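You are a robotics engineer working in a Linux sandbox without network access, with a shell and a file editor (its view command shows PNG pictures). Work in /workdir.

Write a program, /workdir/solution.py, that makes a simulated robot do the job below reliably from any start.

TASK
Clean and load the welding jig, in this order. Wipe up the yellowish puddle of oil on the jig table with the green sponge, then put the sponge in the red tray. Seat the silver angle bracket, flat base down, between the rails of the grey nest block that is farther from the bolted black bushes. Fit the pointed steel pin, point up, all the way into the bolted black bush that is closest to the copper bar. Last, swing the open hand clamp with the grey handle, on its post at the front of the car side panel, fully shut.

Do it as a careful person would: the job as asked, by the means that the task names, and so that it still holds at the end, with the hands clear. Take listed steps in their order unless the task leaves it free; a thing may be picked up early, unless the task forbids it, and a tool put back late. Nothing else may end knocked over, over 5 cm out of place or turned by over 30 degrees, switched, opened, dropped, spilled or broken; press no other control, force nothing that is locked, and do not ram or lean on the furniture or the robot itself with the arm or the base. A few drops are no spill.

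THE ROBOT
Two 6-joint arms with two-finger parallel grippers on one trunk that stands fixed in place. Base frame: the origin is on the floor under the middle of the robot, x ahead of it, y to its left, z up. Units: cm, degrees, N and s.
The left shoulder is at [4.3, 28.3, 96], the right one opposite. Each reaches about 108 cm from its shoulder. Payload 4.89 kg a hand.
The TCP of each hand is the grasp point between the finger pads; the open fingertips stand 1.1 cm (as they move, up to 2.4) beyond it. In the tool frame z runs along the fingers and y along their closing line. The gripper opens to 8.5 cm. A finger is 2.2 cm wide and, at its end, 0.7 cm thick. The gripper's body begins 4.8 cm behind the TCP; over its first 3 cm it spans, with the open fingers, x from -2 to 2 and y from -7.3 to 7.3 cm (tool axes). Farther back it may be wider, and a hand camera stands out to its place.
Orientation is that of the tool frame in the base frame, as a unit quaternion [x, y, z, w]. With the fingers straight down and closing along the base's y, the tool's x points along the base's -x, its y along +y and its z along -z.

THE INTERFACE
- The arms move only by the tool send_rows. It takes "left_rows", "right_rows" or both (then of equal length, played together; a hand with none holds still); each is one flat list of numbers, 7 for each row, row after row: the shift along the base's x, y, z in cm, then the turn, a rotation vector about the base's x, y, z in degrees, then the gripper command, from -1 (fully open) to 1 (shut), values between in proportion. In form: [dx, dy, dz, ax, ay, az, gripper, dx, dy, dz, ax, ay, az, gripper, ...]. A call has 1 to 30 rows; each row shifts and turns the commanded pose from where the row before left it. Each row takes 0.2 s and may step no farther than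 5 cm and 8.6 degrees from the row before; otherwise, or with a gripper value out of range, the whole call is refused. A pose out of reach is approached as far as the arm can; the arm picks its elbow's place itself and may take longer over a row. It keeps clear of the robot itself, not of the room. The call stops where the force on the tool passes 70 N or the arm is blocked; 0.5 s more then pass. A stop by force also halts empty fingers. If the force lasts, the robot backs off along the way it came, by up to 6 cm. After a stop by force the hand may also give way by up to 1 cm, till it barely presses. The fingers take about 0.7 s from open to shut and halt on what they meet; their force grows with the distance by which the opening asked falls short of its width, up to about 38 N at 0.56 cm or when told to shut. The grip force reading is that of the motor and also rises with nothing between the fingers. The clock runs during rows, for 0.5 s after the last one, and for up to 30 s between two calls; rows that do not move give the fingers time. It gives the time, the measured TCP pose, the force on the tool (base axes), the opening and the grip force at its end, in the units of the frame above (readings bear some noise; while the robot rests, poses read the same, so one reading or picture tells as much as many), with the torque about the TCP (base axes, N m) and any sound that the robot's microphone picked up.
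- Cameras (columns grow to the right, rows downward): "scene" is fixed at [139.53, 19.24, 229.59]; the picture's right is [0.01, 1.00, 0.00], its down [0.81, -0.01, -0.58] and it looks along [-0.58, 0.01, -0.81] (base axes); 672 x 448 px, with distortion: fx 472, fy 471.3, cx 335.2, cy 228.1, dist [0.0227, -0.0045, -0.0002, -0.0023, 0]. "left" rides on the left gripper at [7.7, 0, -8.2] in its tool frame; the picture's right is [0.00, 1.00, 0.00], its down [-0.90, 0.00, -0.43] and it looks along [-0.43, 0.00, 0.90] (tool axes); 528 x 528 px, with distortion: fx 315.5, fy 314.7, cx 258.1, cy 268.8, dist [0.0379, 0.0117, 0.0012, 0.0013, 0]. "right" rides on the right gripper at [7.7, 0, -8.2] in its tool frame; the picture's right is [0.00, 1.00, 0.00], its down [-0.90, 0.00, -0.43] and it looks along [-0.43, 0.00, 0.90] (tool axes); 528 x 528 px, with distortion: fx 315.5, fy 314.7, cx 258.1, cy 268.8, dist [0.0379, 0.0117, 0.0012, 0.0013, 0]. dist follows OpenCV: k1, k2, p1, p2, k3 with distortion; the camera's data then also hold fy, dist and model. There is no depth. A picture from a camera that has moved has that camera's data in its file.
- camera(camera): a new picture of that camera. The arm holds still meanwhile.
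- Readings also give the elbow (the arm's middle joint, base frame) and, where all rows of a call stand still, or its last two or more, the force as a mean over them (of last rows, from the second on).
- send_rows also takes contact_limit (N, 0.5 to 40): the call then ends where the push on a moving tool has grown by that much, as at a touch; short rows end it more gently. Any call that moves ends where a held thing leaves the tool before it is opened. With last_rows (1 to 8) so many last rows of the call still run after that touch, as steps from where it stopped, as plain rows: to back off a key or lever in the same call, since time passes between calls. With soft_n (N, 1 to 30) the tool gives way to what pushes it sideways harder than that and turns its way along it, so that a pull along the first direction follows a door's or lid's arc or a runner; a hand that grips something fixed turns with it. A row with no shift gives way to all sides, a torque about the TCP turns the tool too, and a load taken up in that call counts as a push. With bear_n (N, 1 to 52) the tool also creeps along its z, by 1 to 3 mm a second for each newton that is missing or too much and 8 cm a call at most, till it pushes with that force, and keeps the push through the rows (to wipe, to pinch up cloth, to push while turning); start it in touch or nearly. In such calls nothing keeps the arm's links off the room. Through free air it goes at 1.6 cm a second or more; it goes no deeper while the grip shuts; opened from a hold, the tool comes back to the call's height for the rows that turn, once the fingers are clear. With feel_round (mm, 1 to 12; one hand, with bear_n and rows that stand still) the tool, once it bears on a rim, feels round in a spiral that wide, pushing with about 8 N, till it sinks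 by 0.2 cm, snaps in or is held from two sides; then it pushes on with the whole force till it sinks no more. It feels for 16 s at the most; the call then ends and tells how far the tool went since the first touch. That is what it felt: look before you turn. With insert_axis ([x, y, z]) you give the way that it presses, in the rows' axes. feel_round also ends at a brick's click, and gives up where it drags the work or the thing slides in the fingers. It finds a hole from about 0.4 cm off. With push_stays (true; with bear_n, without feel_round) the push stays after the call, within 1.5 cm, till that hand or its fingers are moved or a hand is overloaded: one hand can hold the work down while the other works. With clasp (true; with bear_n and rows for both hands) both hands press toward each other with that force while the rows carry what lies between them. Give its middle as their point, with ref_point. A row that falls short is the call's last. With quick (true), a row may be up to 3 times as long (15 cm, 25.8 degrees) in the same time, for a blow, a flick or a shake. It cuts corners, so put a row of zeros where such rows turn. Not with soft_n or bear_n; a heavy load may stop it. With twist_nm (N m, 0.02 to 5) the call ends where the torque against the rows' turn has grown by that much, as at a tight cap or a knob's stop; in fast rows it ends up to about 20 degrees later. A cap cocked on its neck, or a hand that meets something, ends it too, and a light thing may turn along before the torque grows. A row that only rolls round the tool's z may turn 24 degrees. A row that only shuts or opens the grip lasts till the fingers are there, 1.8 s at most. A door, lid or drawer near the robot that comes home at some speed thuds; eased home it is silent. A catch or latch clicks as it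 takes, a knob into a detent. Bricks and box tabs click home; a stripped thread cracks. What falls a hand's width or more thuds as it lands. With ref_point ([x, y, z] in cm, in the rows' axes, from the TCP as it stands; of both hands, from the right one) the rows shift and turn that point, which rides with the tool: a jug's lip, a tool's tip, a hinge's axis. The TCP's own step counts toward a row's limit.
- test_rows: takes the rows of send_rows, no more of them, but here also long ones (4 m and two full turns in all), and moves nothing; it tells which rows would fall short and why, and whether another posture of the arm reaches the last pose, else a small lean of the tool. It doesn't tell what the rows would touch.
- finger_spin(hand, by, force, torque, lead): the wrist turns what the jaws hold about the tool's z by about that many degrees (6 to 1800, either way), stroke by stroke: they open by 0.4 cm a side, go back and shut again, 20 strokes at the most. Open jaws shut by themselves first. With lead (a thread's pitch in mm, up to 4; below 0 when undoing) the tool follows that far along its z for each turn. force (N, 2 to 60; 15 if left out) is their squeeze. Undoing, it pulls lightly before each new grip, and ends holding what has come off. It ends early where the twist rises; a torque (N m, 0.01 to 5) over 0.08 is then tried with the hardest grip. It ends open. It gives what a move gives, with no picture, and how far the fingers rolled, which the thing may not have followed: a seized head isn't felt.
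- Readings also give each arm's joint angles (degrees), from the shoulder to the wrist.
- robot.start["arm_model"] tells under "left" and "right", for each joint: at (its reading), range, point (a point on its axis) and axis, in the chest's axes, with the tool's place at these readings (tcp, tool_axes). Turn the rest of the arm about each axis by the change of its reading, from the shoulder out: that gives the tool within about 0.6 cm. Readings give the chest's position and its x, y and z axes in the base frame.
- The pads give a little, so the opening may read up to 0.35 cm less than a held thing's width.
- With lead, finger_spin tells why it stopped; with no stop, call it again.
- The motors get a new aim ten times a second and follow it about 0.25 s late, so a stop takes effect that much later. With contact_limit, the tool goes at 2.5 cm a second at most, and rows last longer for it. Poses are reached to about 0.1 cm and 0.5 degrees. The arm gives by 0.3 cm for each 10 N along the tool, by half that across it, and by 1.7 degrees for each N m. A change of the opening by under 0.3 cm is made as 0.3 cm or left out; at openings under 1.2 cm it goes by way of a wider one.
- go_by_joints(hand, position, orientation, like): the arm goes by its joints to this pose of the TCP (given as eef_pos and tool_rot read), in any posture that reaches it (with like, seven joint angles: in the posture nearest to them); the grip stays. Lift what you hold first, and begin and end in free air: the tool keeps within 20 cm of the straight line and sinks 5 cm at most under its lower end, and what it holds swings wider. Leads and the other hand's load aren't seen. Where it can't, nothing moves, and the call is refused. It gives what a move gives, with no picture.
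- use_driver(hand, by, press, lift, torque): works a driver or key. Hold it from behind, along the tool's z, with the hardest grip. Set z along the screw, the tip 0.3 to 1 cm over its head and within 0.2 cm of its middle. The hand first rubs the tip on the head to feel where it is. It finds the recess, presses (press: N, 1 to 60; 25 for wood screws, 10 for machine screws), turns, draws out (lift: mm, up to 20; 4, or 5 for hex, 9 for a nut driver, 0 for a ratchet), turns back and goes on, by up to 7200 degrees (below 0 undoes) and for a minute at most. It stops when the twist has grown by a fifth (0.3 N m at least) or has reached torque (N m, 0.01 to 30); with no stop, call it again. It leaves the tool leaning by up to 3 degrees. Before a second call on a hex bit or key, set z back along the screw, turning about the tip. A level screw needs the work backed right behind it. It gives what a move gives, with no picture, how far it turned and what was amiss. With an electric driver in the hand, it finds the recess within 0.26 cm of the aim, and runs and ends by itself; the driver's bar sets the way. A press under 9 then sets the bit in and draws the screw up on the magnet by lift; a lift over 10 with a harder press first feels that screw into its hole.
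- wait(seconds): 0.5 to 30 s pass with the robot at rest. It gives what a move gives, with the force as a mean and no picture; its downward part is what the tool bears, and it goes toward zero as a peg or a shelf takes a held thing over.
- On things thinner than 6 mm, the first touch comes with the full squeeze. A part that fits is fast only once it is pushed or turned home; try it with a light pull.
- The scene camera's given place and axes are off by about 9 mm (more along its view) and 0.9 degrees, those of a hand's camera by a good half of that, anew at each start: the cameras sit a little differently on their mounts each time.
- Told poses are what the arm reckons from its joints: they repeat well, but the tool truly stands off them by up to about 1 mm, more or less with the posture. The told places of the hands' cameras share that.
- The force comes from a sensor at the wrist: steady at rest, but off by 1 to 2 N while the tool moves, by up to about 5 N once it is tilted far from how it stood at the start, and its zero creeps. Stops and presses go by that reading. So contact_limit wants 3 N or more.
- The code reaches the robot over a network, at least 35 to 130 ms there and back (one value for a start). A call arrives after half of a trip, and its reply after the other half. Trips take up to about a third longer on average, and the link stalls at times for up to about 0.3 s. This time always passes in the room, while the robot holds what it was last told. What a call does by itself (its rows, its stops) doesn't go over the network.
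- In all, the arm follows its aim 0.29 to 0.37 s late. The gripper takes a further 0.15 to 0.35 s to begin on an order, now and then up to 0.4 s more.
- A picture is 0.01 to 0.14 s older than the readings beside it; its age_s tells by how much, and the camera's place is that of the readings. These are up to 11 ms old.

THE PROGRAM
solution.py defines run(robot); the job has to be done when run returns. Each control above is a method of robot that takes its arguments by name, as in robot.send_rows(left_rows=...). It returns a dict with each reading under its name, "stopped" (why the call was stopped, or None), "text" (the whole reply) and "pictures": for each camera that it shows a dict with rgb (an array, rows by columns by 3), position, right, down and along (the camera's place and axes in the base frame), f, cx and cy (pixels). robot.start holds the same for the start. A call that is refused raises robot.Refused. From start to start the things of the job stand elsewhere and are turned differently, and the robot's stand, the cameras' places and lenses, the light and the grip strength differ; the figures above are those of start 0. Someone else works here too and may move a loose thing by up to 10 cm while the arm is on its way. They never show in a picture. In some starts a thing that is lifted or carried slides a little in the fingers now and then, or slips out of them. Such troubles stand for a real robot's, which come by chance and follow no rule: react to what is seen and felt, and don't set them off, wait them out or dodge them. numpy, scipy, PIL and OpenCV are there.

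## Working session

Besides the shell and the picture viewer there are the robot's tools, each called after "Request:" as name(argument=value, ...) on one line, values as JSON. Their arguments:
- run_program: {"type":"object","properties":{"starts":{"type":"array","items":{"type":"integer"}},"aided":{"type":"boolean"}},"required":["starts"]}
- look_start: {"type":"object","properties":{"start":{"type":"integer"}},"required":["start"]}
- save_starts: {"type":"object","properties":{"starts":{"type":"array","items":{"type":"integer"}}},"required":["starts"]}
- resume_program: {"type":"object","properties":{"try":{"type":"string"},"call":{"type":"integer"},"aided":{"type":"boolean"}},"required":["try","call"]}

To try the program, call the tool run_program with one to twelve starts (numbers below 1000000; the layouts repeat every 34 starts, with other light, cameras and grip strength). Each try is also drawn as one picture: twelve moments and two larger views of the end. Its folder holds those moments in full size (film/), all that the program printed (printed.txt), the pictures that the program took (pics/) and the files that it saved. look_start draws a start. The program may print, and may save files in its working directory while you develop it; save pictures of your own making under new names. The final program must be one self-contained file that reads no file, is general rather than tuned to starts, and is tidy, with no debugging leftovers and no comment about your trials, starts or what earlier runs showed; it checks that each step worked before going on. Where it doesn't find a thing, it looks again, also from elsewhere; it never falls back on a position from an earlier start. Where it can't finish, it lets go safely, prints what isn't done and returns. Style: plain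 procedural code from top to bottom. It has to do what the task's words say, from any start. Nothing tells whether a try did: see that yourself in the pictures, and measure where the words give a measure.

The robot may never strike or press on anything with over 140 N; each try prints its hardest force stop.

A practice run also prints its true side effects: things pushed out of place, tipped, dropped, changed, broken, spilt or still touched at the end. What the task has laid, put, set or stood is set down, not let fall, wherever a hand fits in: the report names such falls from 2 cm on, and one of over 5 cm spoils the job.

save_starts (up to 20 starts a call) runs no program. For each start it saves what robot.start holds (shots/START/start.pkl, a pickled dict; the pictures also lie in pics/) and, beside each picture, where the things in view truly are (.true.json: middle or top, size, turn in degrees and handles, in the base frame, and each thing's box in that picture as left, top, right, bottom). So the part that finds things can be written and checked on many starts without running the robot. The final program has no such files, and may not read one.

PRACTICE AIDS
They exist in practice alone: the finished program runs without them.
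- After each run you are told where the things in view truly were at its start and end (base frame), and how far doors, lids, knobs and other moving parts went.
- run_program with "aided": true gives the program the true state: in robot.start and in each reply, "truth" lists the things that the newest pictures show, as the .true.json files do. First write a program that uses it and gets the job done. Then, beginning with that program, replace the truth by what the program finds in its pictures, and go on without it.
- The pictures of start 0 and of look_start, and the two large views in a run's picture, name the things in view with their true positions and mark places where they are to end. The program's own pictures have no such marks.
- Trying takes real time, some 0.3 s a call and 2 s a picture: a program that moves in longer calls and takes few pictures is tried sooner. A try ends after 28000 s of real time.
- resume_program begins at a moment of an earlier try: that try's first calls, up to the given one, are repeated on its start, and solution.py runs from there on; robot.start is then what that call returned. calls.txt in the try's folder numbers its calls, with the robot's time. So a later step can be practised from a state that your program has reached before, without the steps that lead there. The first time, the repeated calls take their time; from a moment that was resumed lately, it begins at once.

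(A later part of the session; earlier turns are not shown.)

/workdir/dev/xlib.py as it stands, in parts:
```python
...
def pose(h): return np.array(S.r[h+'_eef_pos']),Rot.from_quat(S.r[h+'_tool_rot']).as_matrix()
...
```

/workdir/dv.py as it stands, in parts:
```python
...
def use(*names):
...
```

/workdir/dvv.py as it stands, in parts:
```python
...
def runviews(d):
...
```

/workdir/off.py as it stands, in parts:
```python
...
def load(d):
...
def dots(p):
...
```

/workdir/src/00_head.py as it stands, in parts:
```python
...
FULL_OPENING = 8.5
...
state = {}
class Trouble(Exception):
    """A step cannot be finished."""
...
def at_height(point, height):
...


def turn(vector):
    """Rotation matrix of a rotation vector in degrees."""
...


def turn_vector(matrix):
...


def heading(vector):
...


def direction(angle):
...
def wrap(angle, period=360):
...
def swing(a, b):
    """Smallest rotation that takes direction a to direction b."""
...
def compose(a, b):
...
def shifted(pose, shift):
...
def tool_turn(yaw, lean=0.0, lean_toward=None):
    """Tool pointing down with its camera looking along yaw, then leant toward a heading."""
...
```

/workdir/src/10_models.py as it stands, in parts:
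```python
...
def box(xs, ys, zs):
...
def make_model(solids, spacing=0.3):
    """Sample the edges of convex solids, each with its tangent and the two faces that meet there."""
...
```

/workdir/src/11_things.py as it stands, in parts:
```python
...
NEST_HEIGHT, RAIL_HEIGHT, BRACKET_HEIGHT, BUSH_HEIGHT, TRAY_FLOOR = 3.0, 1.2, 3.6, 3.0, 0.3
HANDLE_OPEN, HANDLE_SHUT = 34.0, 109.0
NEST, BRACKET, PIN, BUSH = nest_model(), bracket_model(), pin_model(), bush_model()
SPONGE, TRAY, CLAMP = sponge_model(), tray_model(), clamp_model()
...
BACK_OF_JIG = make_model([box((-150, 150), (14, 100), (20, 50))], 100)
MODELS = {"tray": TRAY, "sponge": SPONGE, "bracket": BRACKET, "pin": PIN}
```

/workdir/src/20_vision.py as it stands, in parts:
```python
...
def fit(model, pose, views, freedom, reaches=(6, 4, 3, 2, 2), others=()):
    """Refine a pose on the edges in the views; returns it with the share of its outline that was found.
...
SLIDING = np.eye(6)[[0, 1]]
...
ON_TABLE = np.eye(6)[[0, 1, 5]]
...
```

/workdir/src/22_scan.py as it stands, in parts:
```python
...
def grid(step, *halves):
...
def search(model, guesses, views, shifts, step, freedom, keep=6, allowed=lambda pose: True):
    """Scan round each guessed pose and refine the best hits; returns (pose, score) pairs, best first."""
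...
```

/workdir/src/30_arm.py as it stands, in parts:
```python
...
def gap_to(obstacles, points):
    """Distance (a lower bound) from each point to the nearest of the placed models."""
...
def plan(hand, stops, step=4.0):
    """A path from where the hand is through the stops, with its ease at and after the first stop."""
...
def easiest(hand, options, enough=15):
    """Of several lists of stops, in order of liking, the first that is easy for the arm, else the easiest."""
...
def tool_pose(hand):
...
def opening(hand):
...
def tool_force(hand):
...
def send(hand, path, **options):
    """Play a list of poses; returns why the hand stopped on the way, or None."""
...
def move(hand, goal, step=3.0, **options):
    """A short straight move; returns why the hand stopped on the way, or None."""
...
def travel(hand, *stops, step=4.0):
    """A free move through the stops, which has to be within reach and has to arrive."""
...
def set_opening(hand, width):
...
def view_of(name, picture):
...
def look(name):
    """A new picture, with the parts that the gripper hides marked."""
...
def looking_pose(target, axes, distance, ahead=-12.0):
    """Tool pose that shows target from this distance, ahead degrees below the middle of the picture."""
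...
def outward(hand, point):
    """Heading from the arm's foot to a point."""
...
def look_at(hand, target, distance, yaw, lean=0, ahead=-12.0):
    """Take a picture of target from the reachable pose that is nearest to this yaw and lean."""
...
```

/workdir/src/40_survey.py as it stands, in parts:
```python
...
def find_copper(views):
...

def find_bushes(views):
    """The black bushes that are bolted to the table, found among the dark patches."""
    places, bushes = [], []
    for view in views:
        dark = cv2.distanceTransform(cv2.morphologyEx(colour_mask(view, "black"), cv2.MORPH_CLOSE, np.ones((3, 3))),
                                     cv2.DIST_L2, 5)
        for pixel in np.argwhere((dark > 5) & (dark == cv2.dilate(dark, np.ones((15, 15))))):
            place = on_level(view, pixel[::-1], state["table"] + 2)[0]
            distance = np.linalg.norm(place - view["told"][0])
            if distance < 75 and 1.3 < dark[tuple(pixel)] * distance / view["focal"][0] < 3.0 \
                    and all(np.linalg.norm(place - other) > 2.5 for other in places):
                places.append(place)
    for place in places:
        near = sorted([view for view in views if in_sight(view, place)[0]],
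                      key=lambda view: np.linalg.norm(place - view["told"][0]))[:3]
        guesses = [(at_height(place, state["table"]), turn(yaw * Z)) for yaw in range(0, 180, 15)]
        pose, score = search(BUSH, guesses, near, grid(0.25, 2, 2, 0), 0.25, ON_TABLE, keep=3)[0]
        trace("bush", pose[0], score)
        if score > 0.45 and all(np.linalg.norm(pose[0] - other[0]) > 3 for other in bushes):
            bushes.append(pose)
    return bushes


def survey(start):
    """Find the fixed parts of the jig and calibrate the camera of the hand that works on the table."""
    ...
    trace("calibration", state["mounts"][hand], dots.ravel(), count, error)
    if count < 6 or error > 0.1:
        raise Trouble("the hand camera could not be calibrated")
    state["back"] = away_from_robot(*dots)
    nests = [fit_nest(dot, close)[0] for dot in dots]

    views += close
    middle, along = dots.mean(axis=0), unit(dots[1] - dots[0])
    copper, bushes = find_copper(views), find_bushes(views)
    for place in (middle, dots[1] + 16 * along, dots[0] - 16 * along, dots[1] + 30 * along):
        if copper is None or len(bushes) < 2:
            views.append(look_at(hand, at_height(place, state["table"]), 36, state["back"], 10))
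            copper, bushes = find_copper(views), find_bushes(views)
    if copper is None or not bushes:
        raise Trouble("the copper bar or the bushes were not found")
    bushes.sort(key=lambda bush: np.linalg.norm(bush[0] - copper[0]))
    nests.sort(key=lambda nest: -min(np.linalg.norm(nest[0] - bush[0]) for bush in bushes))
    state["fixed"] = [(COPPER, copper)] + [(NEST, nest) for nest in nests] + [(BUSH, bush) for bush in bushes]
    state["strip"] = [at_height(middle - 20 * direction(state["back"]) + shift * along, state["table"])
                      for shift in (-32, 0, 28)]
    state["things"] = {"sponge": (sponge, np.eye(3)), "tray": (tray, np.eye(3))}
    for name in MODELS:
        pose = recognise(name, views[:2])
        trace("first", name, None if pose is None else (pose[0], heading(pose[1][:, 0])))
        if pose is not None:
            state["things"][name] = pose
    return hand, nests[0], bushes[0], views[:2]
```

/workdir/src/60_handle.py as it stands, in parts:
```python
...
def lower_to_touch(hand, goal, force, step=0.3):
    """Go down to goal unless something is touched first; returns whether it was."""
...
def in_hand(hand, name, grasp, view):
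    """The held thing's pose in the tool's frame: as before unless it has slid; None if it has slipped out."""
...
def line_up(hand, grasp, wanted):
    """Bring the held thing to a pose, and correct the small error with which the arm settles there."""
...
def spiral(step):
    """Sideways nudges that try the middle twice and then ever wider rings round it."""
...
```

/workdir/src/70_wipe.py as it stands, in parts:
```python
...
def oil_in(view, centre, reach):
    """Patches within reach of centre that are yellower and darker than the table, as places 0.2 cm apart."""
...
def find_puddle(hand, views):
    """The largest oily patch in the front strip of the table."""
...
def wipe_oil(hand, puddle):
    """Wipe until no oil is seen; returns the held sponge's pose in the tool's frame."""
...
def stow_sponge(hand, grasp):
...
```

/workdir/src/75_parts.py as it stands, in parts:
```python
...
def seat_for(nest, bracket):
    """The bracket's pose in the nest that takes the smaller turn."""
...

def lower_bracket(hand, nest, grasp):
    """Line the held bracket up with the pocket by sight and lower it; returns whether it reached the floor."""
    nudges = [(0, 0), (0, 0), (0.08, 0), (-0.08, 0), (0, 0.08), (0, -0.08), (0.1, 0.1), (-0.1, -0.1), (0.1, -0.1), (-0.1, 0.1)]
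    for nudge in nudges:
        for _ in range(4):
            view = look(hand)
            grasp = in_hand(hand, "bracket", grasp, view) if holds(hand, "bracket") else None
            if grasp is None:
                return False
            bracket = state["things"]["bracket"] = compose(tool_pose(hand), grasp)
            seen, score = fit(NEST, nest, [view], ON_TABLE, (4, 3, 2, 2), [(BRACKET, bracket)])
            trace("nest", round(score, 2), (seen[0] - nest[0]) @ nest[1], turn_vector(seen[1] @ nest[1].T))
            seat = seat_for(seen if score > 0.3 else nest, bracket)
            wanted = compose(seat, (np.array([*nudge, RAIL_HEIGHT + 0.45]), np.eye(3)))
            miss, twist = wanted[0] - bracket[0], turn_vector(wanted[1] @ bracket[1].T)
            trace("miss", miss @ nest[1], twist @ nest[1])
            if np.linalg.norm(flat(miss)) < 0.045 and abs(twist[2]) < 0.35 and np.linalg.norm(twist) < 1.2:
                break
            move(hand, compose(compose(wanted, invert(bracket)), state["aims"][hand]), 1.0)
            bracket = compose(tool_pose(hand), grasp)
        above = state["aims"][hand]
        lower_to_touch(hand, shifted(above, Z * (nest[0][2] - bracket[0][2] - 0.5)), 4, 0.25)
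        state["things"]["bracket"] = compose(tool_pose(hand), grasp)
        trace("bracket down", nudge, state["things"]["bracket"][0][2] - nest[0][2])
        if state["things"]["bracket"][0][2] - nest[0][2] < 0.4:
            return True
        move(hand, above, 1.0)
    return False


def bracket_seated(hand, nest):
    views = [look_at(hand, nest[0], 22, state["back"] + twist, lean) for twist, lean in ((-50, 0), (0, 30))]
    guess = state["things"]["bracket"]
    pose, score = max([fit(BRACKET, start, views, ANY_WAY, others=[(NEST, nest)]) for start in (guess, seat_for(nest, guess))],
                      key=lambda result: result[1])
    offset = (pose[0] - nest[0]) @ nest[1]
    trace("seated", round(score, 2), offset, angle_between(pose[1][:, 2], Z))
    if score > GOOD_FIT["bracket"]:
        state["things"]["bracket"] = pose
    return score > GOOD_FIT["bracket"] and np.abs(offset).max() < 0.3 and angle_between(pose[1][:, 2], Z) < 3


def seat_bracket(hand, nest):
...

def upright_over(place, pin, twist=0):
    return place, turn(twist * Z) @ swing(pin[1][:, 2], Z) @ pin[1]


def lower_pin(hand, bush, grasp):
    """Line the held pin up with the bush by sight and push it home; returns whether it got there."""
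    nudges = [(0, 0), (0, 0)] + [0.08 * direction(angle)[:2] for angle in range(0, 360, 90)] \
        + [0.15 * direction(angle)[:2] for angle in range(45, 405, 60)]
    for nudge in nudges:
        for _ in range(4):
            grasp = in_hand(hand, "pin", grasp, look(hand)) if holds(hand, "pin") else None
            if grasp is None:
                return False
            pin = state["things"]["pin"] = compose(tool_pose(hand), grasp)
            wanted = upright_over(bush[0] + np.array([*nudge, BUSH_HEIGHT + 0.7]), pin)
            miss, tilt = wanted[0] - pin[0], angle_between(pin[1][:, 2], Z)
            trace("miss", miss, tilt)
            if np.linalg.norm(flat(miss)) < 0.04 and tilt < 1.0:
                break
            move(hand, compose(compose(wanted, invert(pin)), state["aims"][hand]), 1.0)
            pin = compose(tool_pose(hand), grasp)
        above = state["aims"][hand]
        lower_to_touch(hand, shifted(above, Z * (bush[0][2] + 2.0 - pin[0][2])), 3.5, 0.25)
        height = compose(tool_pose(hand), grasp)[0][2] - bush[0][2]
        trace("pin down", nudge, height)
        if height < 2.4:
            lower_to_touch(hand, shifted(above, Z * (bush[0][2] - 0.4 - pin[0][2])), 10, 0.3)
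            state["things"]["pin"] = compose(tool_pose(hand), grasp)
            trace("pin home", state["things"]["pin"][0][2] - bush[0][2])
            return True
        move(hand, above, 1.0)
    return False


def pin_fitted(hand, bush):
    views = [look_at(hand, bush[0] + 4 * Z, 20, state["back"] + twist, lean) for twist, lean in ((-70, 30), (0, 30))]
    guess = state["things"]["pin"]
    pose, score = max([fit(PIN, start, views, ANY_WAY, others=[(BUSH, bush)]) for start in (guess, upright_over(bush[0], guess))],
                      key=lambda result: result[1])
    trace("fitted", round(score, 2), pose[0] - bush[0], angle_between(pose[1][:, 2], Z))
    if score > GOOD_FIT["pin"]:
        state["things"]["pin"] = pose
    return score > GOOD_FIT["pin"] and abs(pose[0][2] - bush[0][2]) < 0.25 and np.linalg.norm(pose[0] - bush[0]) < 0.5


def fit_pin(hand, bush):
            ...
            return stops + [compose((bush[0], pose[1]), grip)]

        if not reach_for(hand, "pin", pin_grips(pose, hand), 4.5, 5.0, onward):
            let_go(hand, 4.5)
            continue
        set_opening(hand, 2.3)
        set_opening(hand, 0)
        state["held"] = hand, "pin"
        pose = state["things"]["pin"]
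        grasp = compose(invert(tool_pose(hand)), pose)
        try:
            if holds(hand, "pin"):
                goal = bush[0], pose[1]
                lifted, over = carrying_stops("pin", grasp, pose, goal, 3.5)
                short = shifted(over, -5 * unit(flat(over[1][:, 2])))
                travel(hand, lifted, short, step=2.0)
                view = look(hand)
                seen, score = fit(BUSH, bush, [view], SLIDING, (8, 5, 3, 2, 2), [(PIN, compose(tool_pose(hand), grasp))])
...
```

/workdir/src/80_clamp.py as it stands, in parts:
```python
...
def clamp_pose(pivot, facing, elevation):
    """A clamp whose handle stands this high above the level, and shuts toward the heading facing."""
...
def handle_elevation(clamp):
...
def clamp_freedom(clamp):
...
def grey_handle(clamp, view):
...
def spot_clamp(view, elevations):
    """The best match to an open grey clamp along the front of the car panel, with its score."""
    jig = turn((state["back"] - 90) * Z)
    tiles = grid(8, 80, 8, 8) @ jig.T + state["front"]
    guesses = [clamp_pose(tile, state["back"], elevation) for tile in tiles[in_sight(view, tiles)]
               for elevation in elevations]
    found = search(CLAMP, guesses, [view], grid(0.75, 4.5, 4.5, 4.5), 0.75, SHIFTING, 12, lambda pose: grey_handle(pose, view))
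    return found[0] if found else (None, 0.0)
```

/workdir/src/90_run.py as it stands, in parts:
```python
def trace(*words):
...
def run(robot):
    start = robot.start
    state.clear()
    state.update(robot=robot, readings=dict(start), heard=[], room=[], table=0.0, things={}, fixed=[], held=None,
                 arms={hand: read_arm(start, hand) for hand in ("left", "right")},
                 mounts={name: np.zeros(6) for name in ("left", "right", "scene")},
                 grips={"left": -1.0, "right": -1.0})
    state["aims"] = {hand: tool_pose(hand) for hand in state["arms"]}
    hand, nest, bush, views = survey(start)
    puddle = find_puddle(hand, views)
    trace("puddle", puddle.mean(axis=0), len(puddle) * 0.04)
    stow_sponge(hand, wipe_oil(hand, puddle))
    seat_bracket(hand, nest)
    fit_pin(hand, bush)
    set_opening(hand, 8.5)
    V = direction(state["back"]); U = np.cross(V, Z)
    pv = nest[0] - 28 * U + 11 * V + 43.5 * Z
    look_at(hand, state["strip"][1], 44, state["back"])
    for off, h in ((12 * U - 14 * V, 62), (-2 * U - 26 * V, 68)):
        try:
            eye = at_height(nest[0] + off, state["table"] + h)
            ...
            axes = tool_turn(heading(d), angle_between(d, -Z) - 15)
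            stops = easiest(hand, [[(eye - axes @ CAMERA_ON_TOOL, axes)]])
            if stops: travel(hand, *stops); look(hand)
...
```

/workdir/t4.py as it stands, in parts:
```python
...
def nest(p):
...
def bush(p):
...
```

```bash
cd /workdir && python3 - <<'E'
def sub(path,a,b,new):
    s=open(path).read(); i=s.index(a); j=s.index(b,i) if b else len(s)
    open(path,'w').write(s[:i]+new+s[j:])
def rep(path,a,b):
    s=open(path).read(); assert a in s,(path,a); open(path,'w').write(s.replace(a,b))

sub('src/75_parts.py','def lower_bracket','def bracket_seated','''def lower_bracket(hand, nest, grasp):
    """Line the held bracket up with the pocket and lower it, with small nudges while it lands on a rail."""
    for nudge in spiral(0.08):
        view = look(hand)
        grasp = in_hand(hand, "bracket", grasp, view)
        if grasp is None:
            return
        bracket = compose(tool_pose(hand), grasp)
        seen, score = fit(NEST, nest, [view], ON_TABLE, (4, 3, 2, 2), [(BRACKET, bracket)])
        trace("nest", round(score, 2), (seen[0] - nest[0]) @ nest[1], turn_vector(seen[1] @ nest[1].T))
        seat = seat_for(seen if score > 0.3 else nest, bracket)
        line_up(hand, grasp, compose(seat, (nudge + (RAIL_HEIGHT + 0.4) * Z, np.eye(3))))
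        above = state["aims"][hand]
        lower_to_touch(hand, shifted(above, -(RAIL_HEIGHT + 0.8) * Z), 3.5, 0.15)
        state["things"]["bracket"] = compose(tool_pose(hand), grasp)
        trace("bracket down", nudge, state["things"]["bracket"][0][2] - nest[0][2])
        if state["things"]["bracket"][0][2] - nest[0][2] < 0.4:
            return
        move(hand, shifted(above, 0.5 * Z), 1.0)


''')
sub('src/75_parts.py','def lower_pin','def pin_fitted','''def lower_pin(hand, bush, grasp):
    """Line the held pin up with the bore and push it home, with small nudges while it lands on the rim."""
    for nudge in spiral(0.08):
        grasp = in_hand(hand, "pin", grasp, look(hand))
        if grasp is None:
            return
        line_up(hand, grasp, upright_over(bush[0] + nudge + (BUSH_HEIGHT + 0.5) * Z, compose(tool_pose(hand), grasp)))
        above = state["aims"][hand]
        lower_to_touch(hand, shifted(above, -1.3 * Z), 3.5, 0.15)
        height = compose(tool_pose(hand), grasp)[0][2] - bush[0][2]
        trace("pin down", nudge, height)
        if height < BUSH_HEIGHT - 0.5:
            lower_to_touch(hand, shifted(above, -(BUSH_HEIGHT + 0.9) * Z), 10, 0.25)
            state["things"]["pin"] = compose(tool_pose(hand), grasp)
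            trace("pin home", state["things"]["pin"][0][2] - bush[0][2])
            return
        move(hand, shifted(above, 0.5 * Z), 1.0)


''')
rep('src/75_parts.py','''        pose = state["things"]["pin"]
        grasp = compose''','''        pose, score = fit(PIN, state["things"]["pin"], [look(hand)], SLIDING)
        trace("gripped", pose[0] - state["things"]["pin"][0], score)
        grasp = compose''')
rep('src/75_parts.py','''def upright_over(place, pin, twist=0):
    return place, turn(twist * Z) @ swing(pin[1][:, 2], Z) @ pin[1]''','''def upright_over(place, pin):
    return place, swing(pin[1][:, 2], Z) @ pin[1]''')

rep('src/11_things.py','MODELS = {','CLAMP_POST = make_model([box((-5, 5), (-8, 14), (-47, 4))], 100)\nMODELS = {')

s=open('src/80_clamp.py').read()
s+='''

def keep_clear_of(clamp):
    """Make the clamp and its post known to the planning of paths."""
    state["room"][1:] = [(CLAMP_POST, (clamp[0], turn((state["back"] - 90) * Z))), (CLAMP, clamp)]


def look_at_clamp(hand, pivot, aside):
    """A picture from above, with the line of sight turned aside from the plane in which the handle swings."""
    aside *= np.sign(wrap(outward(hand, pivot) - state["back"] + 30))
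    options = [[looking_pose(pivot + 6 * Z, tool_turn(state["back"] + aside + twist, lean), distance)]
               for twist, distance, lean in itertools.product((0, -12, 12), (42, 50), (45, 55, 65, 75))]
    stops = easiest(hand, options, 8)
    if stops is None:
        raise Trouble("no reachable place to look at the clamp from")
    travel(hand, *stops)
    return look(hand)


def measure_clamp(hand, guess):
    """The clamp's exact pose from two close pictures, or None if no grey clamp is there."""
    views = [look_at_clamp(hand, guess[0], aside) for aside in (30, 60)]
    guesses = [clamp_pose(guess[0], state["back"], elevation) for elevation in np.arange(HANDLE_OPEN - 15, 120, 5)]
    clamp, score = search(CLAMP, guesses, views, grid(0.5, 5, 5, 5), 0.5, clamp_freedom(guess), 3)[0]
    trace("clamp", clamp[0], handle_elevation(clamp), heading(clamp[1][:, 2]), score)
    return clamp if score > 0.42 and grey_handle(clamp, views[1]) else None


def find_clamp(hand, guess):
    """Go by the first sighting; failing that, look along the front of the panel."""
    along = np.cross(direction(state["back"]), Z)
    for shift in (None, -35, 0, 35):
        if shift is not None:
            guess = spot_clamp(look_at_clamp(hand, state["front"] + shift * along, 20), (20, HANDLE_OPEN, 48))
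        clamp = guess and measure_clamp(hand, guess)
        if clamp:
            keep_clear_of(clamp)
            return clamp
    raise Trouble("the clamp with the grey handle was not found")


def on_handle(clamp, elevation, slant):
    """Tool pose that holds the handle at this elevation; the wrist turns less far than the handle does."""
    facing = heading(np.cross(clamp[1][:, 2], Z))
    lean = 90 - HANDLE_OPEN + slant - 0.6 * (elevation - HANDLE_OPEN)
    return clamp[0] + 15 * clamp_pose(clamp[0], facing, elevation)[1][:, 0], tool_turn(facing, lean)


def drawn_back(pose, distance):
    return shifted(pose, -distance * pose[1][:, 2])


def choose_swing(clamp):
    """The hand, and the slant of its fingers to the handle, that can make the whole swing."""
    hands = sorted(state["arms"], key=lambda hand: np.linalg.norm(state["arms"][hand]["points"][0] - clamp[0]))
    for hand, slant in itertools.product(hands, (0, 15, 30, 45)):
        arc = [on_handle(clamp, elevation, slant) for elevation in np.linspace(handle_elevation(clamp), HANDLE_SHUT + 4, 6)]
        stops = [drawn_back(arc[0], 11)] + arc + [drawn_back(arc[-1], 7)]
        if gap_to([(CLAMP, clamp)], np.linspace(state["aims"][hand][0], stops[0][0], 30)).min() > 4 \\
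                and plan(hand, stops, 8.0)[1] > 8 and easiest(hand, [stops], 8):
            return hand, slant
    raise Trouble("no hand can reach the clamp's handle")


def swing_handle(clamp):
    """Take the handle, swing it over till it meets its stop, let go and go back."""
    hand, slant = choose_swing(clamp)
    home, start = state["aims"][hand], handle_elevation(clamp)
    grasp = on_handle(clamp, start, slant)
    trace("swing", hand, slant)
    travel(hand, drawn_back(grasp, 11))
    set_opening(hand, 7.0)
    if not move(hand, grasp, 0.5, contact_limit=8):
        set_opening(hand, 0)
        if 2.4 < opening(hand) < 3.6:
            for last, step, force in ((HANDLE_SHUT - 5, 2.0, 25), (HANDLE_SHUT + 4, 0.7, 15)):
                arc = [on_handle(clamp, elevation, slant) for elevation in np.arange(start + step, last, step)]
                if send(hand, arc, contact_limit=force):
                    break
                start = max(start, last - step)
        trace("swung", tool_force(hand), state["heard"])
        set_opening(hand, 7.0)
    move(hand, drawn_back(state["aims"][hand], 7), 2.0)
    travel(hand, home)


def shut_clamp(hand, guess):
    set_opening(hand, FULL_OPENING)
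    clamp = find_clamp(hand, guess)
    for _ in range(3):
        swing_handle(clamp)
        guesses = [clamp_pose(clamp[0], state["back"], elevation) for elevation in np.arange(HANDLE_OPEN, 120, 3)]
        clamp, score = search(CLAMP, guesses, [look(hand)], grid(1, 0, 0, 0), 0.5, clamp_freedom(clamp)[4:], 4)[0]
        trace("clamp after", handle_elevation(clamp), score)
        if score > 0.35 and handle_elevation(clamp) > HANDLE_SHUT - 2.5:
            return
        clamp = find_clamp(hand, clamp)
    raise Trouble("the clamp is not shut")
'''
s=s.replace('''with its score."""''','''or None."""').replace''') if False else s
s=s.replace('"""The best match to an open grey clamp along the front of the car panel, with its score."""','"""The best match to an open grey clamp along the front of the car panel, or None."""')
s=s.replace("return found[0] if found else (None, 0.0)","trace(\"spot clamp\", found[0][0][0] if found else None, found[0][1] if found else 0)\n    return found[0][0] if found and found[0][1] > 0.38 else None")
s=s.replace('''    """Make the clamp and its post known to the planning of paths."""
    state["room"][1:] = [(CLAMP_POST, (clamp[0], turn((state["back"] - 90) * Z))), (CLAMP, clamp)]''','''    """Make the clamp's post known to the planning of paths."""
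    state["room"][1:] = [(CLAMP_POST, (clamp[0], turn((state["back"] - 90) * Z)))]''')
open('src/80_clamp.py','w').write(s)

rep('src/40_survey.py','''    copper, bushes = find_copper(views), find_bushes(views)
    for place in (middle, dots[1] + 16 * along, dots[0] - 16 * along, dots[1] + 30 * along):
        if copper is None or len(bushes) < 2:
            views.append(look_at(hand, at_height(place, state["table"]), 36, state["back"], 10))
            copper, bushes = find_copper(views), find_bushes(views)
''','''    for place in (middle, dots[1] + 16 * along, dots[0] - 16 * along, dots[1] + 30 * along):
        views.append(look_at(hand, at_height(place, state["table"]), 36, state["back"], 10))
        copper, bushes = find_copper(views), find_bushes(views, middle)
        if copper is not None and len(bushes) >= 2:
            break
''')
rep('src/40_survey.py','def find_bushes(views):','def find_bushes(views, middle):')
rep('src/40_survey.py','''            if distance < 75 and 1.3''','''            if distance < 75 and -35 < (place - middle) @ direction(state["back"]) < 12 \\
                    and 1.3''')
rep('src/40_survey.py','''        trace("bush", pose[0], score)\n''','''        trace("bush", pose[0], score) if score > 0.3 else 0\n''')
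rep('src/40_survey.py','''    state["things"] = {"sponge"''','''    state["front"] = at_height(middle + 11 * direction(state["back"]), state["table"] + 46)
    state["things"] = {"sponge"''')
rep('src/40_survey.py','''        trace("first", name, None if pose is None else (pose[0], heading(pose[1][:, 0])))\n''','')
rep('src/40_survey.py','''    stops = easiest''','''    stops = easiest''') if False else None

sub('src/90_run.py','    hand, nest, bush, views',None,'''    hand, nest, bush, views = survey(start)
    clamp = spot_clamp(view_of("scene", start["pictures"]["scene"]), (HANDLE_OPEN,))
    if clamp:
        keep_clear_of(clamp)
    puddle = find_puddle(hand, views)
    stow_sponge(hand, wipe_oil(hand, puddle))
    seat_bracket(hand, nest)
    fit_pin(hand, bush)
    shut_clamp(hand, clamp)
''')
E
./mk.sh && cat > t16.py <<'E'
from dv import *
use('00','10','11','2','30','70'); exec(open('dvv.py').read())
for d in sys.argv[1:]:
    V=runviews(d); st=pickle.load(open(d+'/state.pkl','rb')); state.update({k:st[k] for k in('mounts','table','strip','back')})
    for i,v in enumerate(V[:int(16)]):
        if v['name']!='right' or i<3: continue
        P=oil_in(v,state['strip'][1],55)
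        print(d,i,[(p.mean(0)[:2].round().tolist(),round(len(p)*.04,1)) for p in P if abs((p.mean(0)-state['strip'][1])@direction(state['back']))<16])
E
python3 t16.py runs/007_start1 runs/007_start28
```

```text
runs/007_start1 3 [([45.0, 7.0], 39.7)]
runs/007_start1 4 [([45.0, 7.0], 41.3)]
runs/007_start1 5 []
runs/007_start1 6 []
runs/007_start1 7 [([46.0, 8.0], 23.4)]
runs/007_start1 8 []
runs/007_start1 9 [([44.0, 9.0], 10.4)]
runs/007_start1 10 [([47.0, 8.0], 9.2)]
runs/007_start1 11 [([45.0, 7.0], 41.5)]
runs/007_start1 12 []
runs/007_start1 13 []
runs/007_start1 14 []
runs/007_start1 15 []
runs/007_start28 3 [([42.0, -37.0], 41.2)]
runs/007_start28 4 [([42.0, -37.0], 41.3)]
runs/007_start28 5 []
runs/007_start28 6 []
runs/007_start28 7 [([43.0, -36.0], 20.6)]
runs/007_start28 8 []
runs/007_start28 9 [([43.0, -34.0], 8.0)]
runs/007_start28 10 [([45.0, -38.0], 2.3)]
runs/007_start28 11 [([42.0, -37.0], 42.1)]
runs/007_start28 12 []
runs/007_start28 13 []
runs/007_start28 14 [([42.0, -37.0], 40.8)]
runs/007_start28 15 []
```

Request:
run_program(starts=[0,1,15,24,29,32,28], aided=true)

```text
start 0: the program ran to its end; ended at 215 s after 152 calls; force stops 0; side effects: none; picture: runs/008_start0/film.png
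truly, at the start (base frame, cm): scouring sponge middle [53.7, -5.7, 72.6]; shim tray middle [29.0, 33.2, 72.5], turned -45.0 degrees; gusset bracket middle [64.3, 4.9, 72.8], turned -45.0 degrees; left bracket nest top [57.3, 27.6, 74.0], turned -45.0 degrees; locating pin middle [72.8, -6.4, 75.0], turned -45.0 degrees; left pin bush top [95.5, -13.4, 71.0], turned -45.0 degrees; front middle hand clamp middle [45.2, 55.1, 125.0], turned to 75.0 degrees (shut 0.0, open 75.0)
truly, at the end (base frame, cm): scouring sponge middle [28.9, 33.4, 73.0]; shim tray middle [29.0, 33.2, 72.5], turned -45.0 degrees; gusset bracket middle [57.3, 27.6, 75.8], turned -45.0 degrees; left bracket nest top [57.3, 27.6, 74.0], turned -45.0 degrees; locating pin middle [95.5, -13.5, 75.0], turned -45.0 degrees; left pin bush top [95.5, -13.4, 71.0], turned -45.0 degrees; front middle hand clamp middle [50.4, 60.3, 119.5], turned to -0.0 degrees (shut 0.0, open 75.0)
truly, parts that move: front middle hand clamp turns from 0 (shut) to 75 (open) degrees: 75 at the start, -0 to 75 on the way, -0 at the end; front left hand clamp turns from 0 (shut) to 75 (open) degrees: -0 at the start, -0 to -0 on the way, -0 at the end
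ok cpu 18

start 1: the program ran to its end; ended at 444 s after 393 calls; force stops 0; side effects: none; picture: runs/008_start1/film.png
truly, at the start (base frame, cm): scouring sponge middle [53.7, -12.7, 72.6]; shim tray middle [29.0, 26.2, 72.5], turned -45.0 degrees; gusset bracket middle [64.3, -2.1, 72.8], turned -45.0 degrees; left bracket nest top [57.3, 20.5, 74.0], turned -45.0 degrees; locating pin middle [72.8, -13.4, 75.0], turned -45.0 degrees; left pin bush top [95.5, -20.5, 71.0], turned -45.0 degrees; front middle hand clamp middle [45.2, 48.1, 125.0], turned to 75.0 degrees (shut 0.0, open 75.0)
truly, at the end (base frame, cm): scouring sponge middle [29.1, 26.3, 73.0]; shim tray middle [29.0, 26.2, 72.5], turned -45.0 degrees; gusset bracket middle [57.3, 20.5, 75.8], turned -44.0 degrees; left bracket nest top [57.3, 20.5, 74.0], turned -45.0 degrees; locating pin middle [76.8, -13.6, 72.2], turned -114.0 degrees; left pin bush top [95.5, -20.5, 71.0], turned -45.0 degrees; front middle hand clamp middle [45.2, 48.1, 125.0], turned to 75.0 degrees (shut 0.0, open 75.0)
truly, parts that move: front middle hand clamp turns from 0 (shut) to 75 (open) degrees: 75 at the start, 75 to 75 on the way, 75 at the end
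EXC Trouble('there is no room to take the pin') cpu 32

start 15: the program ran to its end; ended at 229 s after 155 calls; force stops 0; side effects: none; picture: runs/008_start15/film.png
truly, at the start (base frame, cm): scouring sponge middle [57.3, -9.2, 72.6]; shim tray middle [32.5, 29.7, 72.5], turned -45.0 degrees; gusset bracket middle [67.9, 1.4, 72.8], turned -45.0 degrees; left bracket nest top [60.8, 24.0, 74.0], turned -45.0 degrees; locating pin middle [76.4, -9.9, 75.0], turned -45.0 degrees; left pin bush top [99.0, -17.0, 71.0], turned -45.0 degrees; front middle hand clamp middle [48.8, 51.6, 125.0], turned to 75.0 degrees (shut 0.0, open 75.0)
truly, at the end (base frame, cm): scouring sponge middle [32.7, 29.9, 73.0]; shim tray middle [32.5, 29.7, 72.5], turned -45.0 degrees; gusset bracket middle [60.8, 24.0, 75.8], turned -45.0 degrees; left bracket nest top [60.8, 24.0, 74.0], turned -45.0 degrees; locating pin middle [99.0, -16.9, 75.0], turned -45.0 degrees; left pin bush top [99.0, -17.0, 71.0], turned -45.0 degrees; front middle hand clamp middle [53.9, 56.7, 119.5], turned to -0.0 degrees (shut 0.0, open 75.0)
truly, parts that move: front middle hand clamp turns from 0 (shut) to 75 (open) degrees: 75 at the start, -0 to 75 on the way, -0 at the end; front left hand clamp turns from 0 (shut) to 75 (open) degrees: -0 at the start, -0 to -0 on the way, -0 at the end
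ok cpu 17

start 24: the program ran to its end; ended at 98 s after 65 calls; force stops 0; side effects: none; picture: runs/008_start24/film.png
truly, at the start (base frame, cm): scouring sponge middle [57.3, -2.1, 72.6]; shim tray middle [32.5, 36.8, 72.5], turned -45.0 degrees; gusset bracket middle [67.9, 8.5, 72.8], turned -45.0 degrees; left bracket nest top [60.8, 31.1, 74.0], turned -45.0 degrees; locating pin middle [76.4, -2.8, 75.0], turned -45.0 degrees; left pin bush top [99.0, -9.9, 71.0], turned -45.0 degrees; front middle hand clamp middle [48.8, 58.7, 125.0], turned to 75.0 degrees (shut 0.0, open 75.0)
truly, at the end (base frame, cm): scouring sponge middle [32.6, 37.1, 73.0]; shim tray middle [32.5, 36.8, 72.5], turned -45.0 degrees; gusset bracket middle [67.9, 8.5, 72.8], turned -45.0 degrees; left bracket nest top [60.8, 31.1, 74.0], turned -45.0 degrees; locating pin middle [76.4, -2.8, 75.0], turned -45.0 degrees; left pin bush top [99.0, -9.9, 71.0], turned -45.0 degrees; front middle hand clamp middle [48.8, 58.7, 125.0], turned to 75.0 degrees (shut 0.0, open 75.0)
truly, parts that move: front middle hand clamp turns from 0 (shut) to 75 (open) degrees: 75 at the start, 75 to 75 on the way, 75 at the end
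EXC Trouble('there is no room to take the bracket') cpu 15

start 29: the program ran to its end; ended at 97 s after 65 calls; force stops 0; side effects: none; picture: runs/008_start29/film.png
truly, at the start (base frame, cm): scouring sponge middle [60.8, -5.7, 72.6]; shim tray middle [36.1, 33.2, 72.5], turned -45.0 degrees; gusset bracket middle [71.4, 4.9, 72.8], turned -45.0 degrees; left bracket nest top [64.3, 27.6, 74.0], turned -45.0 degrees; locating pin middle [79.9, -6.4, 75.0], turned -45.0 degrees; left pin bush top [102.5, -13.4, 71.0], turned -45.0 degrees; front middle hand clamp middle [52.3, 55.1, 125.0], turned to 75.0 degrees (shut 0.0, open 75.0)
truly, at the end (base frame, cm): scouring sponge middle [36.2, 33.2, 73.0]; shim tray middle [36.1, 33.2, 72.5], turned -45.0 degrees; gusset bracket middle [71.4, 4.9, 72.8], turned -45.0 degrees; left bracket nest top [64.3, 27.6, 74.0], turned -45.0 degrees; locating pin middle [79.9, -6.4, 75.0], turned -45.0 degrees; left pin bush top [102.5, -13.4, 71.0], turned -45.0 degrees; front middle hand clamp middle [52.3, 55.1, 125.0], turned to 75.0 degrees (shut 0.0, open 75.0)
truly, parts that move: front middle hand clamp turns from 0 (shut) to 75 (open) degrees: 75 at the start, 75 to 75 on the way, 75 at the end
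EXC Trouble('there is no room to take the bracket') cpu 14

start 32: the program ran to its end; ended at 94 s after 66 calls; force stops 0; side effects: none; picture: runs/008_start32/film.png
truly, at the start (base frame, cm): scouring sponge middle [64.4, -9.2, 72.6]; shim tray middle [39.6, 29.7, 72.5], turned -45.0 degrees; gusset bracket middle [75.0, 1.4, 72.8], turned -45.0 degrees; left bracket nest top [67.9, 24.1, 74.0], turned -45.0 degrees; locating pin middle [83.4, -9.9, 75.0], turned -45.0 degrees; left pin bush top [106.1, -16.9, 71.0], turned -45.0 degrees; front middle hand clamp middle [55.8, 51.6, 125.0], turned to 75.0 degrees (shut 0.0, open 75.0)
truly, at the end (base frame, cm): scouring sponge middle [39.9, 29.7, 73.0]; shim tray middle [39.6, 29.7, 72.5], turned -45.0 degrees; gusset bracket middle [75.0, 1.4, 72.8], turned -45.0 degrees; left bracket nest top [67.9, 24.1, 74.0], turned -45.0 degrees; locating pin middle [83.4, -9.9, 75.0], turned -45.0 degrees; left pin bush top [106.1, -16.9, 71.0], turned -45.0 degrees; front middle hand clamp middle [55.8, 51.6, 125.0], turned to 75.0 degrees (shut 0.0, open 75.0)
truly, parts that move: front middle hand clamp turns from 0 (shut) to 75 (open) degrees: 75 at the start, 75 to 75 on the way, 75 at the end
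EXC Trouble('there is no room to take the bracket') cpu 14

start 28: the program ran to its end; ended at 224 s after 151 calls; force stops 0; side effects: none; picture: runs/008_start28/film.png
truly, at the start (base frame, cm): scouring sponge middle [34.0, -57.0, 72.6]; shim tray middle [44.0, -12.0, 72.5], turned -90.0 degrees; gusset bracket middle [49.0, -57.0, 72.8], turned -90.0 degrees; left bracket nest top [60.0, -36.0, 74.0], turned -90.0 degrees; locating pin middle [47.0, -71.0, 75.0], turned -90.0 degrees; left pin bush top [58.0, -92.0, 71.0], turned -90.0 degrees; front middle hand clamp middle [71.0, -8.0, 125.0], turned to 75.0 degrees (shut 0.0, open 75.0); front left hand clamp middle [78.4, 29.7, 119.4], turned to -0.0 degrees (shut 0.0, open 75.0)
truly, at the end (base frame, cm): scouring sponge middle [44.2, -12.1, 73.0]; shim tray middle [44.0, -12.0, 72.5], turned -90.0 degrees; gusset bracket middle [60.0, -36.0, 75.8], turned -90.0 degrees; left bracket nest top [60.0, -36.0, 74.0], turned -90.0 degrees; locating pin middle [58.1, -92.0, 75.0], turned -89.0 degrees; left pin bush top [58.0, -92.0, 71.0], turned -90.0 degrees; front middle hand clamp middle [78.3, -8.0, 119.5], turned to -0.0 degrees (shut 0.0, open 75.0); front left hand clamp middle [78.4, 29.7, 119.4], turned to -0.0 degrees (shut 0.0, open 75.0)
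truly, parts that move: front middle hand clamp turns from 0 (shut) to 75 (open) degrees: 75 at the start, -0 to 75 on the way, -0 at the end; front left hand clamp turns from 0 (shut) to 75 (open) degrees: -0 at the start, -0 to -0 on the way, -0 at the end
ok cpu 18
```

```bash
cd /workdir && sed -n '/locate bracket/,$p' runs/008_start1/out.txt | cut -c1-140 | grep -v "^  " | head -150
```

```text
[65] locate bracket [64.33 -2.09 70.98] 0.61
[67] TRUTH moved gusset bracket [64.3 -2.1 72.8] [64.5 -8.  72.8] -48.0 0
[68] TRUTH moved gusset bracket [64.5 -8.  72.8] [ 64.5 -10.2  72.8] -48.0 0
[69] still bracket [ 0.   -0.14  0.  ] 0.04
[73] locate bracket [64.22 -1.82 70.98] 0.08
[73] recognise bracket False [ 64.55 -10.26  70.98] 0.62
[77] still bracket [-0.14  0.04  0.  ] 0.51
[80] still bracket [ 0.12 -0.01  0.  ] 0.59
[83] gripped [ 64.67 -10.1   70.98] 0.36
[84] STOP: stopped in row 5 (right hand): the held thing left the tool; the commanded pose is now the measured one
[92] seated 0.26 [0.09 0.13 0.12] 3.96
[95] locate bracket [ 64.28 -10.3   70.98] 0.29
[95] recognise bracket False [65.41 -9.49 70.98] 0.56
[99] still bracket [-0.06  0.02  0.  ] 0.57
[102] still bracket [ 0.07 -0.03  0.  ] 0.6
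[105] gripped [65.43 -9.43 70.98] 0.6
[107] in hand bracket 0.6 [0.08 0.   0.05] [ 0.    0.94 -0.  ]
[107] nest 0.57 [-0.02 -0.01  0.  ] [0.  0.  0.1]
[116] lined up 7 [-0.05  0.02  0.  ]
[117] bracket down [0. 0. 0.] -0.01
[125] seated 0.6 [0.09 0.17 0.13] 3.79
[128] locate bracket [57.09 20.47 74.12] 0.59
[132] still bracket [ 0.06 -0.21  0.  ] 0.58
[135] still bracket [ 0.02 -0.03  0.  ] 0.49
[137] gripped [57.19 20.19 74.12] 0.5
[139] in hand bracket 0.53 [ 0.24 -0.    0.35] [ 0.   1.9 -0. ]
[139] nest 0.56 [ 0.   -0.04  0.  ] [0.   0.   0.34]
[140] lined up 0 [ 0.03 -0.    0.  ]
[141] bracket down [0. 0. 0.] 0.95
[143] in hand bracket 0.52 [ 0.02 -0.   -0.01] [ 0.   -0.07  0.  ]
[143] nest 0.55 [-0.01  0.02  0.  ] [0.   0.   0.01]
[147] lined up 3 [-0.01  0.01  0.  ]
[148] bracket down [0. 0. 0.] 0.87
[150] in hand bracket 0.52 [-0.04  0.    0.04] [-0.   -0.02  0.  ]
[150] nest 0.55 [-0.04 -0.02  0.  ] [0.   0.   0.32]
[152] lined up 1 [-0.01 -0.01  0.  ]
[153] bracket down [0.06 0.06 0.  ] 0.85
[155] in hand bracket 0.51 [-0.01  0.    0.09] [0. 0. 0.]
[155] nest 0.55 [ 0. -0.  0.] [0. 0. 0.]
[164] lined up 7 [-0.01  0.12  0.  ]
[165] bracket down [-0.06  0.06  0.  ] 0.86
[167] in hand bracket 0.52 [-0.02  0.    0.01] [0.   0.13 0.  ]
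[167] nest 0.54 [-0.02 -0.01  0.  ] [0.   0.   0.05]
[176] lined up 7 [0.08 0.03 0.  ]
[177] bracket down [-0.06 -0.06  0.  ] 0.85
[179] in hand bracket 0.51 [-0.01  0.    0.03] [ 0.    0.39 -0.  ]
[179] nest 0.53 [-0.01 -0.05  0.  ] [0.  0.  0.5]
[184] lined up 4 [-0.01 -0.03  0.  ]
[185] bracket down [ 0.06 -0.06  0.  ] 0.81
[187] in hand bracket 0.49 [0.   0.   0.02] [0.   0.47 0.  ]
[187] nest 0.55 [-0.    0.01  0.  ] [ 0.    0.   -0.03]
[193] lined up 5 [ 0.01 -0.01  0.  ]
[194] bracket down [0.   0.16 0.  ] 0.86
[196] in hand bracket 0.52 [0.   0.   0.01] [ 0.   0.7 -0. ]
[196] nest 0.53 [-0.01  0.01  0.  ] [0.   0.   0.07]
[204] lined up 7 [0.01 0.02 0.  ]
[205] bracket down [-0.11  0.11  0.  ] 0.87
[207] in hand bracket 0.49 [0.01 0.   0.02] [0.   0.62 0.  ]
[207] nest 0.54 [-0.01 -0.    0.  ] [0.  0.  0.1]
[216] lined up 7 [0.05 0.   0.  ]
[217] bracket down [-0.16  0.    0.  ] 0.85
[219] in hand bracket 0.52 [ 0.02 -0.   -0.09] [ 0.    0.74 -0.  ]
[219] nest 0.55 [-0.02  0.02  0.  ] [0.   0.   0.07]
[227] lined up 7 [-0.02  0.02  0.  ]
[228] bracket down [-0.11 -0.11  0.  ] 0.85
[230] in hand bracket 0.49 [0.01 0.   0.05] [ 0.    0.73 -0.  ]
[230] nest 0.55 [-0.   -0.02  0.  ] [0.   0.   0.31]
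[239] lined up 7 [-0.01  0.06  0.  ]
[240] bracket down [-0.   -0.16  0.  ] 0.84
[242] in hand bracket 0.51 [ 0.04  0.   -0.01] [0.   0.81 0.  ]
[242] nest 0.56 [-0.   -0.02  0.  ] [0.   0.   0.33]
[246] lined up 3 [-0.02 -0.01  0.  ]
[247] bracket down [ 0.11 -0.11  0.  ] 0.85
[249] in hand bracket 0.52 [-0.01  0.    0.05] [0.   0.69 0.  ]
[249] nest 0.55 [-0.01 -0.03  0.  ] [0.   0.   0.27]
[258] lined up 7 [-0.01  0.05  0.  ]
[259] bracket down [ 0.16 -0.    0.  ] 0.82
[261] in hand bracket 0.5 [0.   0.   0.04] [ 0.    0.71 -0.  ]
[261] nest 0.55 [-0.01  0.02  0.  ] [0.   0.   0.09]
[265] lined up 3 [-0.03 -0.01  0.  ]
[266] bracket down [0.11 0.11 0.  ] 0.82
[275] seated 0.57 [-0.07 -0.45  0.52] 10.16
[278] locate bracket [57.66 20.74 74.51] 0.48
[282] still bracket [-0.05 -0.02  0.  ] 0.57
[285] still bracket [ 0.04 -0.04  0.  ] 0.5
[288] gripped [57.61 20.64 74.51] 0.52
[290] in hand bracket 0.6 [ 0.17 -0.   -0.17] [0.   1.25 0.  ]
[290] nest 0.57 [ 0.   -0.02  0.  ] [0.   0.   0.37]
[295] lined up 4 [-0.   -0.03  0.  ]
[296] bracket down [0. 0. 0.] 1.07
[298] in hand bracket 0.59 [-0.01  0.   -0.06] [-0.   -0.26 -0.  ]
[298] nest 0.57 [-0.02 -0.02  0.  ] [0.   0.   0.22]
[307] lined up 7 [ 0.04 -0.04  0.  ]
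[308] bracket down [0. 0. 0.] 1.06
[310] in hand bracket 0.6 [ 0.   -0.   -0.06] [-0.  -0.3  0. ]
[310] nest 0.56 [-0.02 -0.01  0.  ] [0.   0.   0.14]
[319] lined up 7 [0.07 0.01 0.  ]
[320] bracket down [0.06 0.06 0.  ] 0.99
[322] in hand bracket 0.52 [0.07 0.   0.34] [ 0.    0.72 -0.  ]
[322] nest 0.55 [ 0.01 -0.01  0.  ] [0.   0.   0.25]
[331] lined up 7 [ 0.   -0.07  0.  ]
[332] bracket down [-0.06  0.06  0.  ] 1.07
[334] in hand bracket 0.63 [-0.    0.    0.08] [-0.   -0.01 -0.  ]
[334] nest 0.56 [-0.   -0.03  0.  ] [0.   0.   0.19]
[337] lined up 2 [0.01 0.02 0.  ]
[338] bracket down [-0.06 -0.06  0.  ] 0.06
[346] seated 0.61 [-0.02 -0.07 -0.08] 1.71
[349] locate pin [ 72.83 -13.39  70.98] 0.66
[353] still pin [-0.04 -0.06  0.  ] 0.88
[356] still pin [-0.01  0.02  0.  ] 0.89
[359] gripped [-0.14  0.09  0.  ] 0.76
[360] STOP: stopped in row 4 (right hand): the held thing left the tool; the commanded pose is now the measured one
[368] fitted 0.1 [ 0.09 -0.17  0.31] 4.18
[371] locate pin [ 72.37 -13.19  70.98] 0.65
[375] still pin [-0.06 -0.03  0.  ] 0.89
[378] still pin [-0.01 -0.01  0.  ] 0.86
[381] gripped [ 0.03 -0.01  0.  ] 0.75
[382] STOP: stopped in row 6 (right hand): the held thing left the tool; the commanded pose is now the measured one
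[390] fitted 0.12 [0.47 0.03 0.02] 5.77
[393] locate pin [ 72.74 -12.99  70.98] 0.13
[393] recognise pin False [59.13 -6.5  70.98] 0.09
[393] recognise pin True [ 72.84 -14.21  72.69] 0.6
Traceback (most recent call last):
<run_path>.Trouble: there is no room to take the pin
```

```bash
cd /workdir && for s in 0 15 28; do echo == $s; sed -n '/locate bracket/,$p' runs/008_start$s/out.txt | cut -c1-130; done; tail -12 runs/008_start24/out.txt | head -5
```

```text
== 0
[66] locate bracket [64.36  4.87 70.97] 0.57
[68] TRUTH moved gusset bracket [64.3  4.9 72.8] [65.   2.3 72.8] -47.0 0
[69] TRUTH moved gusset bracket [65.   2.3 72.8] [66.6 -3.4 72.8] -48.0 0
[70] still bracket [ 0.2  -0.16  0.  ] 0.02
[74] locate bracket [64.49  5.04 70.97] 0.06
[74] recognise bracket False [66.64 -3.55 70.97] 0.61
[78] still bracket [-0.    0.09  0.  ] 0.59
[81] still bracket [-0.05 -0.04  0.  ] 0.63
[83] gripped [66.53 -3.55 70.97] 0.56
[85] in hand bracket 0.53 [-0.01  0.    0.13] [-0.    0.34  0.  ]
[85] nest 0.75 [-0.01  0.01  0.  ] [ 0.    0.   -0.12]
[90] lined up 4 [ 0.03 -0.02  0.  ]
[91] bracket down [0. 0. 0.] -0.01
[99] seated 0.59 [0.04 0.15 0.05] 2.34
[102] locate pin [72.84 -6.44 70.97] 0.68
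[106] still pin [ 0.   -0.05  0.  ] 0.89
[109] still pin [-0.03  0.02  0.  ] 0.86
[112] gripped [-0.11  0.06  0.  ] 0.78
[114] bush 0.62 [-0.01  0.03  0.  ]
[116] in hand pin 0.66 [ 0.24 -0.   -0.14] [-0.    0.75 -0.  ]
[123] lined up 6 [-0.03 -0.01  0.  ]
[124] pin down [0. 0. 0.] 2.19
[125] pin home 0.27
[133] fitted 0.71 [-0.02  0.03  0.04] 0.09
[140] clamp [ 45.27  55.15 117.49] 34.28 134.62 0.66
[141] swing left 0
[147] TEXT: heard: click
[148] swung [-0.6 -1.2 -0.6] ['heard: click']
[152] clamp after 109.05 0.59
== 15
[72] locate bracket [67.85  1.49 70.92] 0.64
[76] still bracket [-0.04 -0.02  0.  ] 0.56
[79] still bracket [-0.  0.  0.] 0.56
[81] gripped [67.81  1.45 70.92] 0.49
[83] in hand bracket 0.58 [ 0.03 -0.    0.09] [0.   0.31 0.  ]
[83] nest 0.56 [-0.03  0.    0.  ] [ 0.    0.   -0.14]
[86] lined up 2 [-0.01  0.03  0.  ]
[87] bracket down [0. 0. 0.] -0.01
[95] seated 0.61 [ 0.   -0.06 -0.1 ] 1.69
[98] locate pin [76.34 -9.77 70.92] 0.67
[102] still pin [-0.03 -0.04  0.  ] 0.9
[105] still pin [-0.    0.02  0.  ] 0.92
[108] gripped [-0.04  0.03  0.  ] 0.87
[110] bush 0.7 [ 0.01 -0.09  0.  ]
[112] in hand pin 0.54 [0.13 0.   0.28] [-0.    2.23 -0.  ]
[114] lined up 1 [ 0.01 -0.01  0.  ]
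[115] pin down [0. 0. 0.] 2.64
[117] in hand pin 0.77 [-0.11  0.   -0.29] [ 0.   -2.09  0.  ]
[126] lined up 7 [-0.03 -0.06  0.  ]
[127] pin down [0. 0. 0.] 2.26
[128] pin home 0.01
[136] fitted 0.74 [ 0.04 -0.02  0.09] 1.09
[143] clamp [ 48.65  51.7  117.48] 34.41 135.29 0.67
[144] swing left 0
[151] TEXT: heard: click
[151] swung [ 0.1 -3.8  0.5] ['heard: click']
[155] clamp after 109.13 0.64
== 28
[65] locate bracket [ 49.   -57.03  71.01] 0.58
[67] TRUTH moved gusset bracket [ 49.  -57.   72.8] [ 54.3 -59.7  72.8] -86.0 0
[68] TRUTH moved gusset bracket [ 54.3 -59.7  72.8] [ 56.7 -60.8  72.8] -85.0 0
[69] still bracket [ 0.21 -0.29  0.  ] 0.02
[73] locate bracket [ 49.2  -57.28  71.01] 0.05
[73] recognise bracket False [ 56.64 -60.89  71.01] 0.64
[77] still bracket [-0.05 -0.    0.  ] 0.56
[80] still bracket [ 0.08 -0.01  0.  ] 0.6
[83] gripped [ 56.76 -60.9   71.01] 0.61
[85] in hand bracket 0.56 [-0.02  0.    0.05] [-0.   -0.51  0.  ]
[85] nest 0.57 [-0.02 -0.03  0.  ] [0.   0.   0.07]
[91] lined up 5 [ 0.   -0.03  0.  ]
[92] bracket down [0. 0. 0.] 0.01
[100] seated 0.6 [ 0.02 -0.06 -0.01] 1.11
[103] locate pin [ 46.98 -71.02  71.01] 0.66
[107] still pin [-0.08 -0.02  0.  ] 0.89
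[110] still pin [0.01 0.02 0.  ] 0.78
[114] gripped [ 0.   -0.19  0.  ] 0.74
[116] bush 0.67 [0.01 0.06 0.  ]
[118] in hand pin 0.68 [ 0.03 -0.   -0.04] [-0.    0.17  0.  ]
[122] lined up 3 [0.01 0.01 0.  ]
[123] pin down [0. 0. 0.] 2.47
[124] pin home -0.0
[132] fitted 0.71 [0.07 0.04 0.02] 0.34
[139] clamp [ 70.98  -8.03 117.54] 34.27 90.2 0.64
[140] swing right 30
[147] TEXT: heard: click
[147] swung [-2.2  0.2 -0.8] ['heard: click']
[151] clamp after 109.35 0.66
    try: _run(r)
         ~~~~^^^
  File "solution.py", line 1641, in run
    seat_bracket(hand, nest)
    ~~~~~~~~~~~~^^^^^^^^^^^^
```

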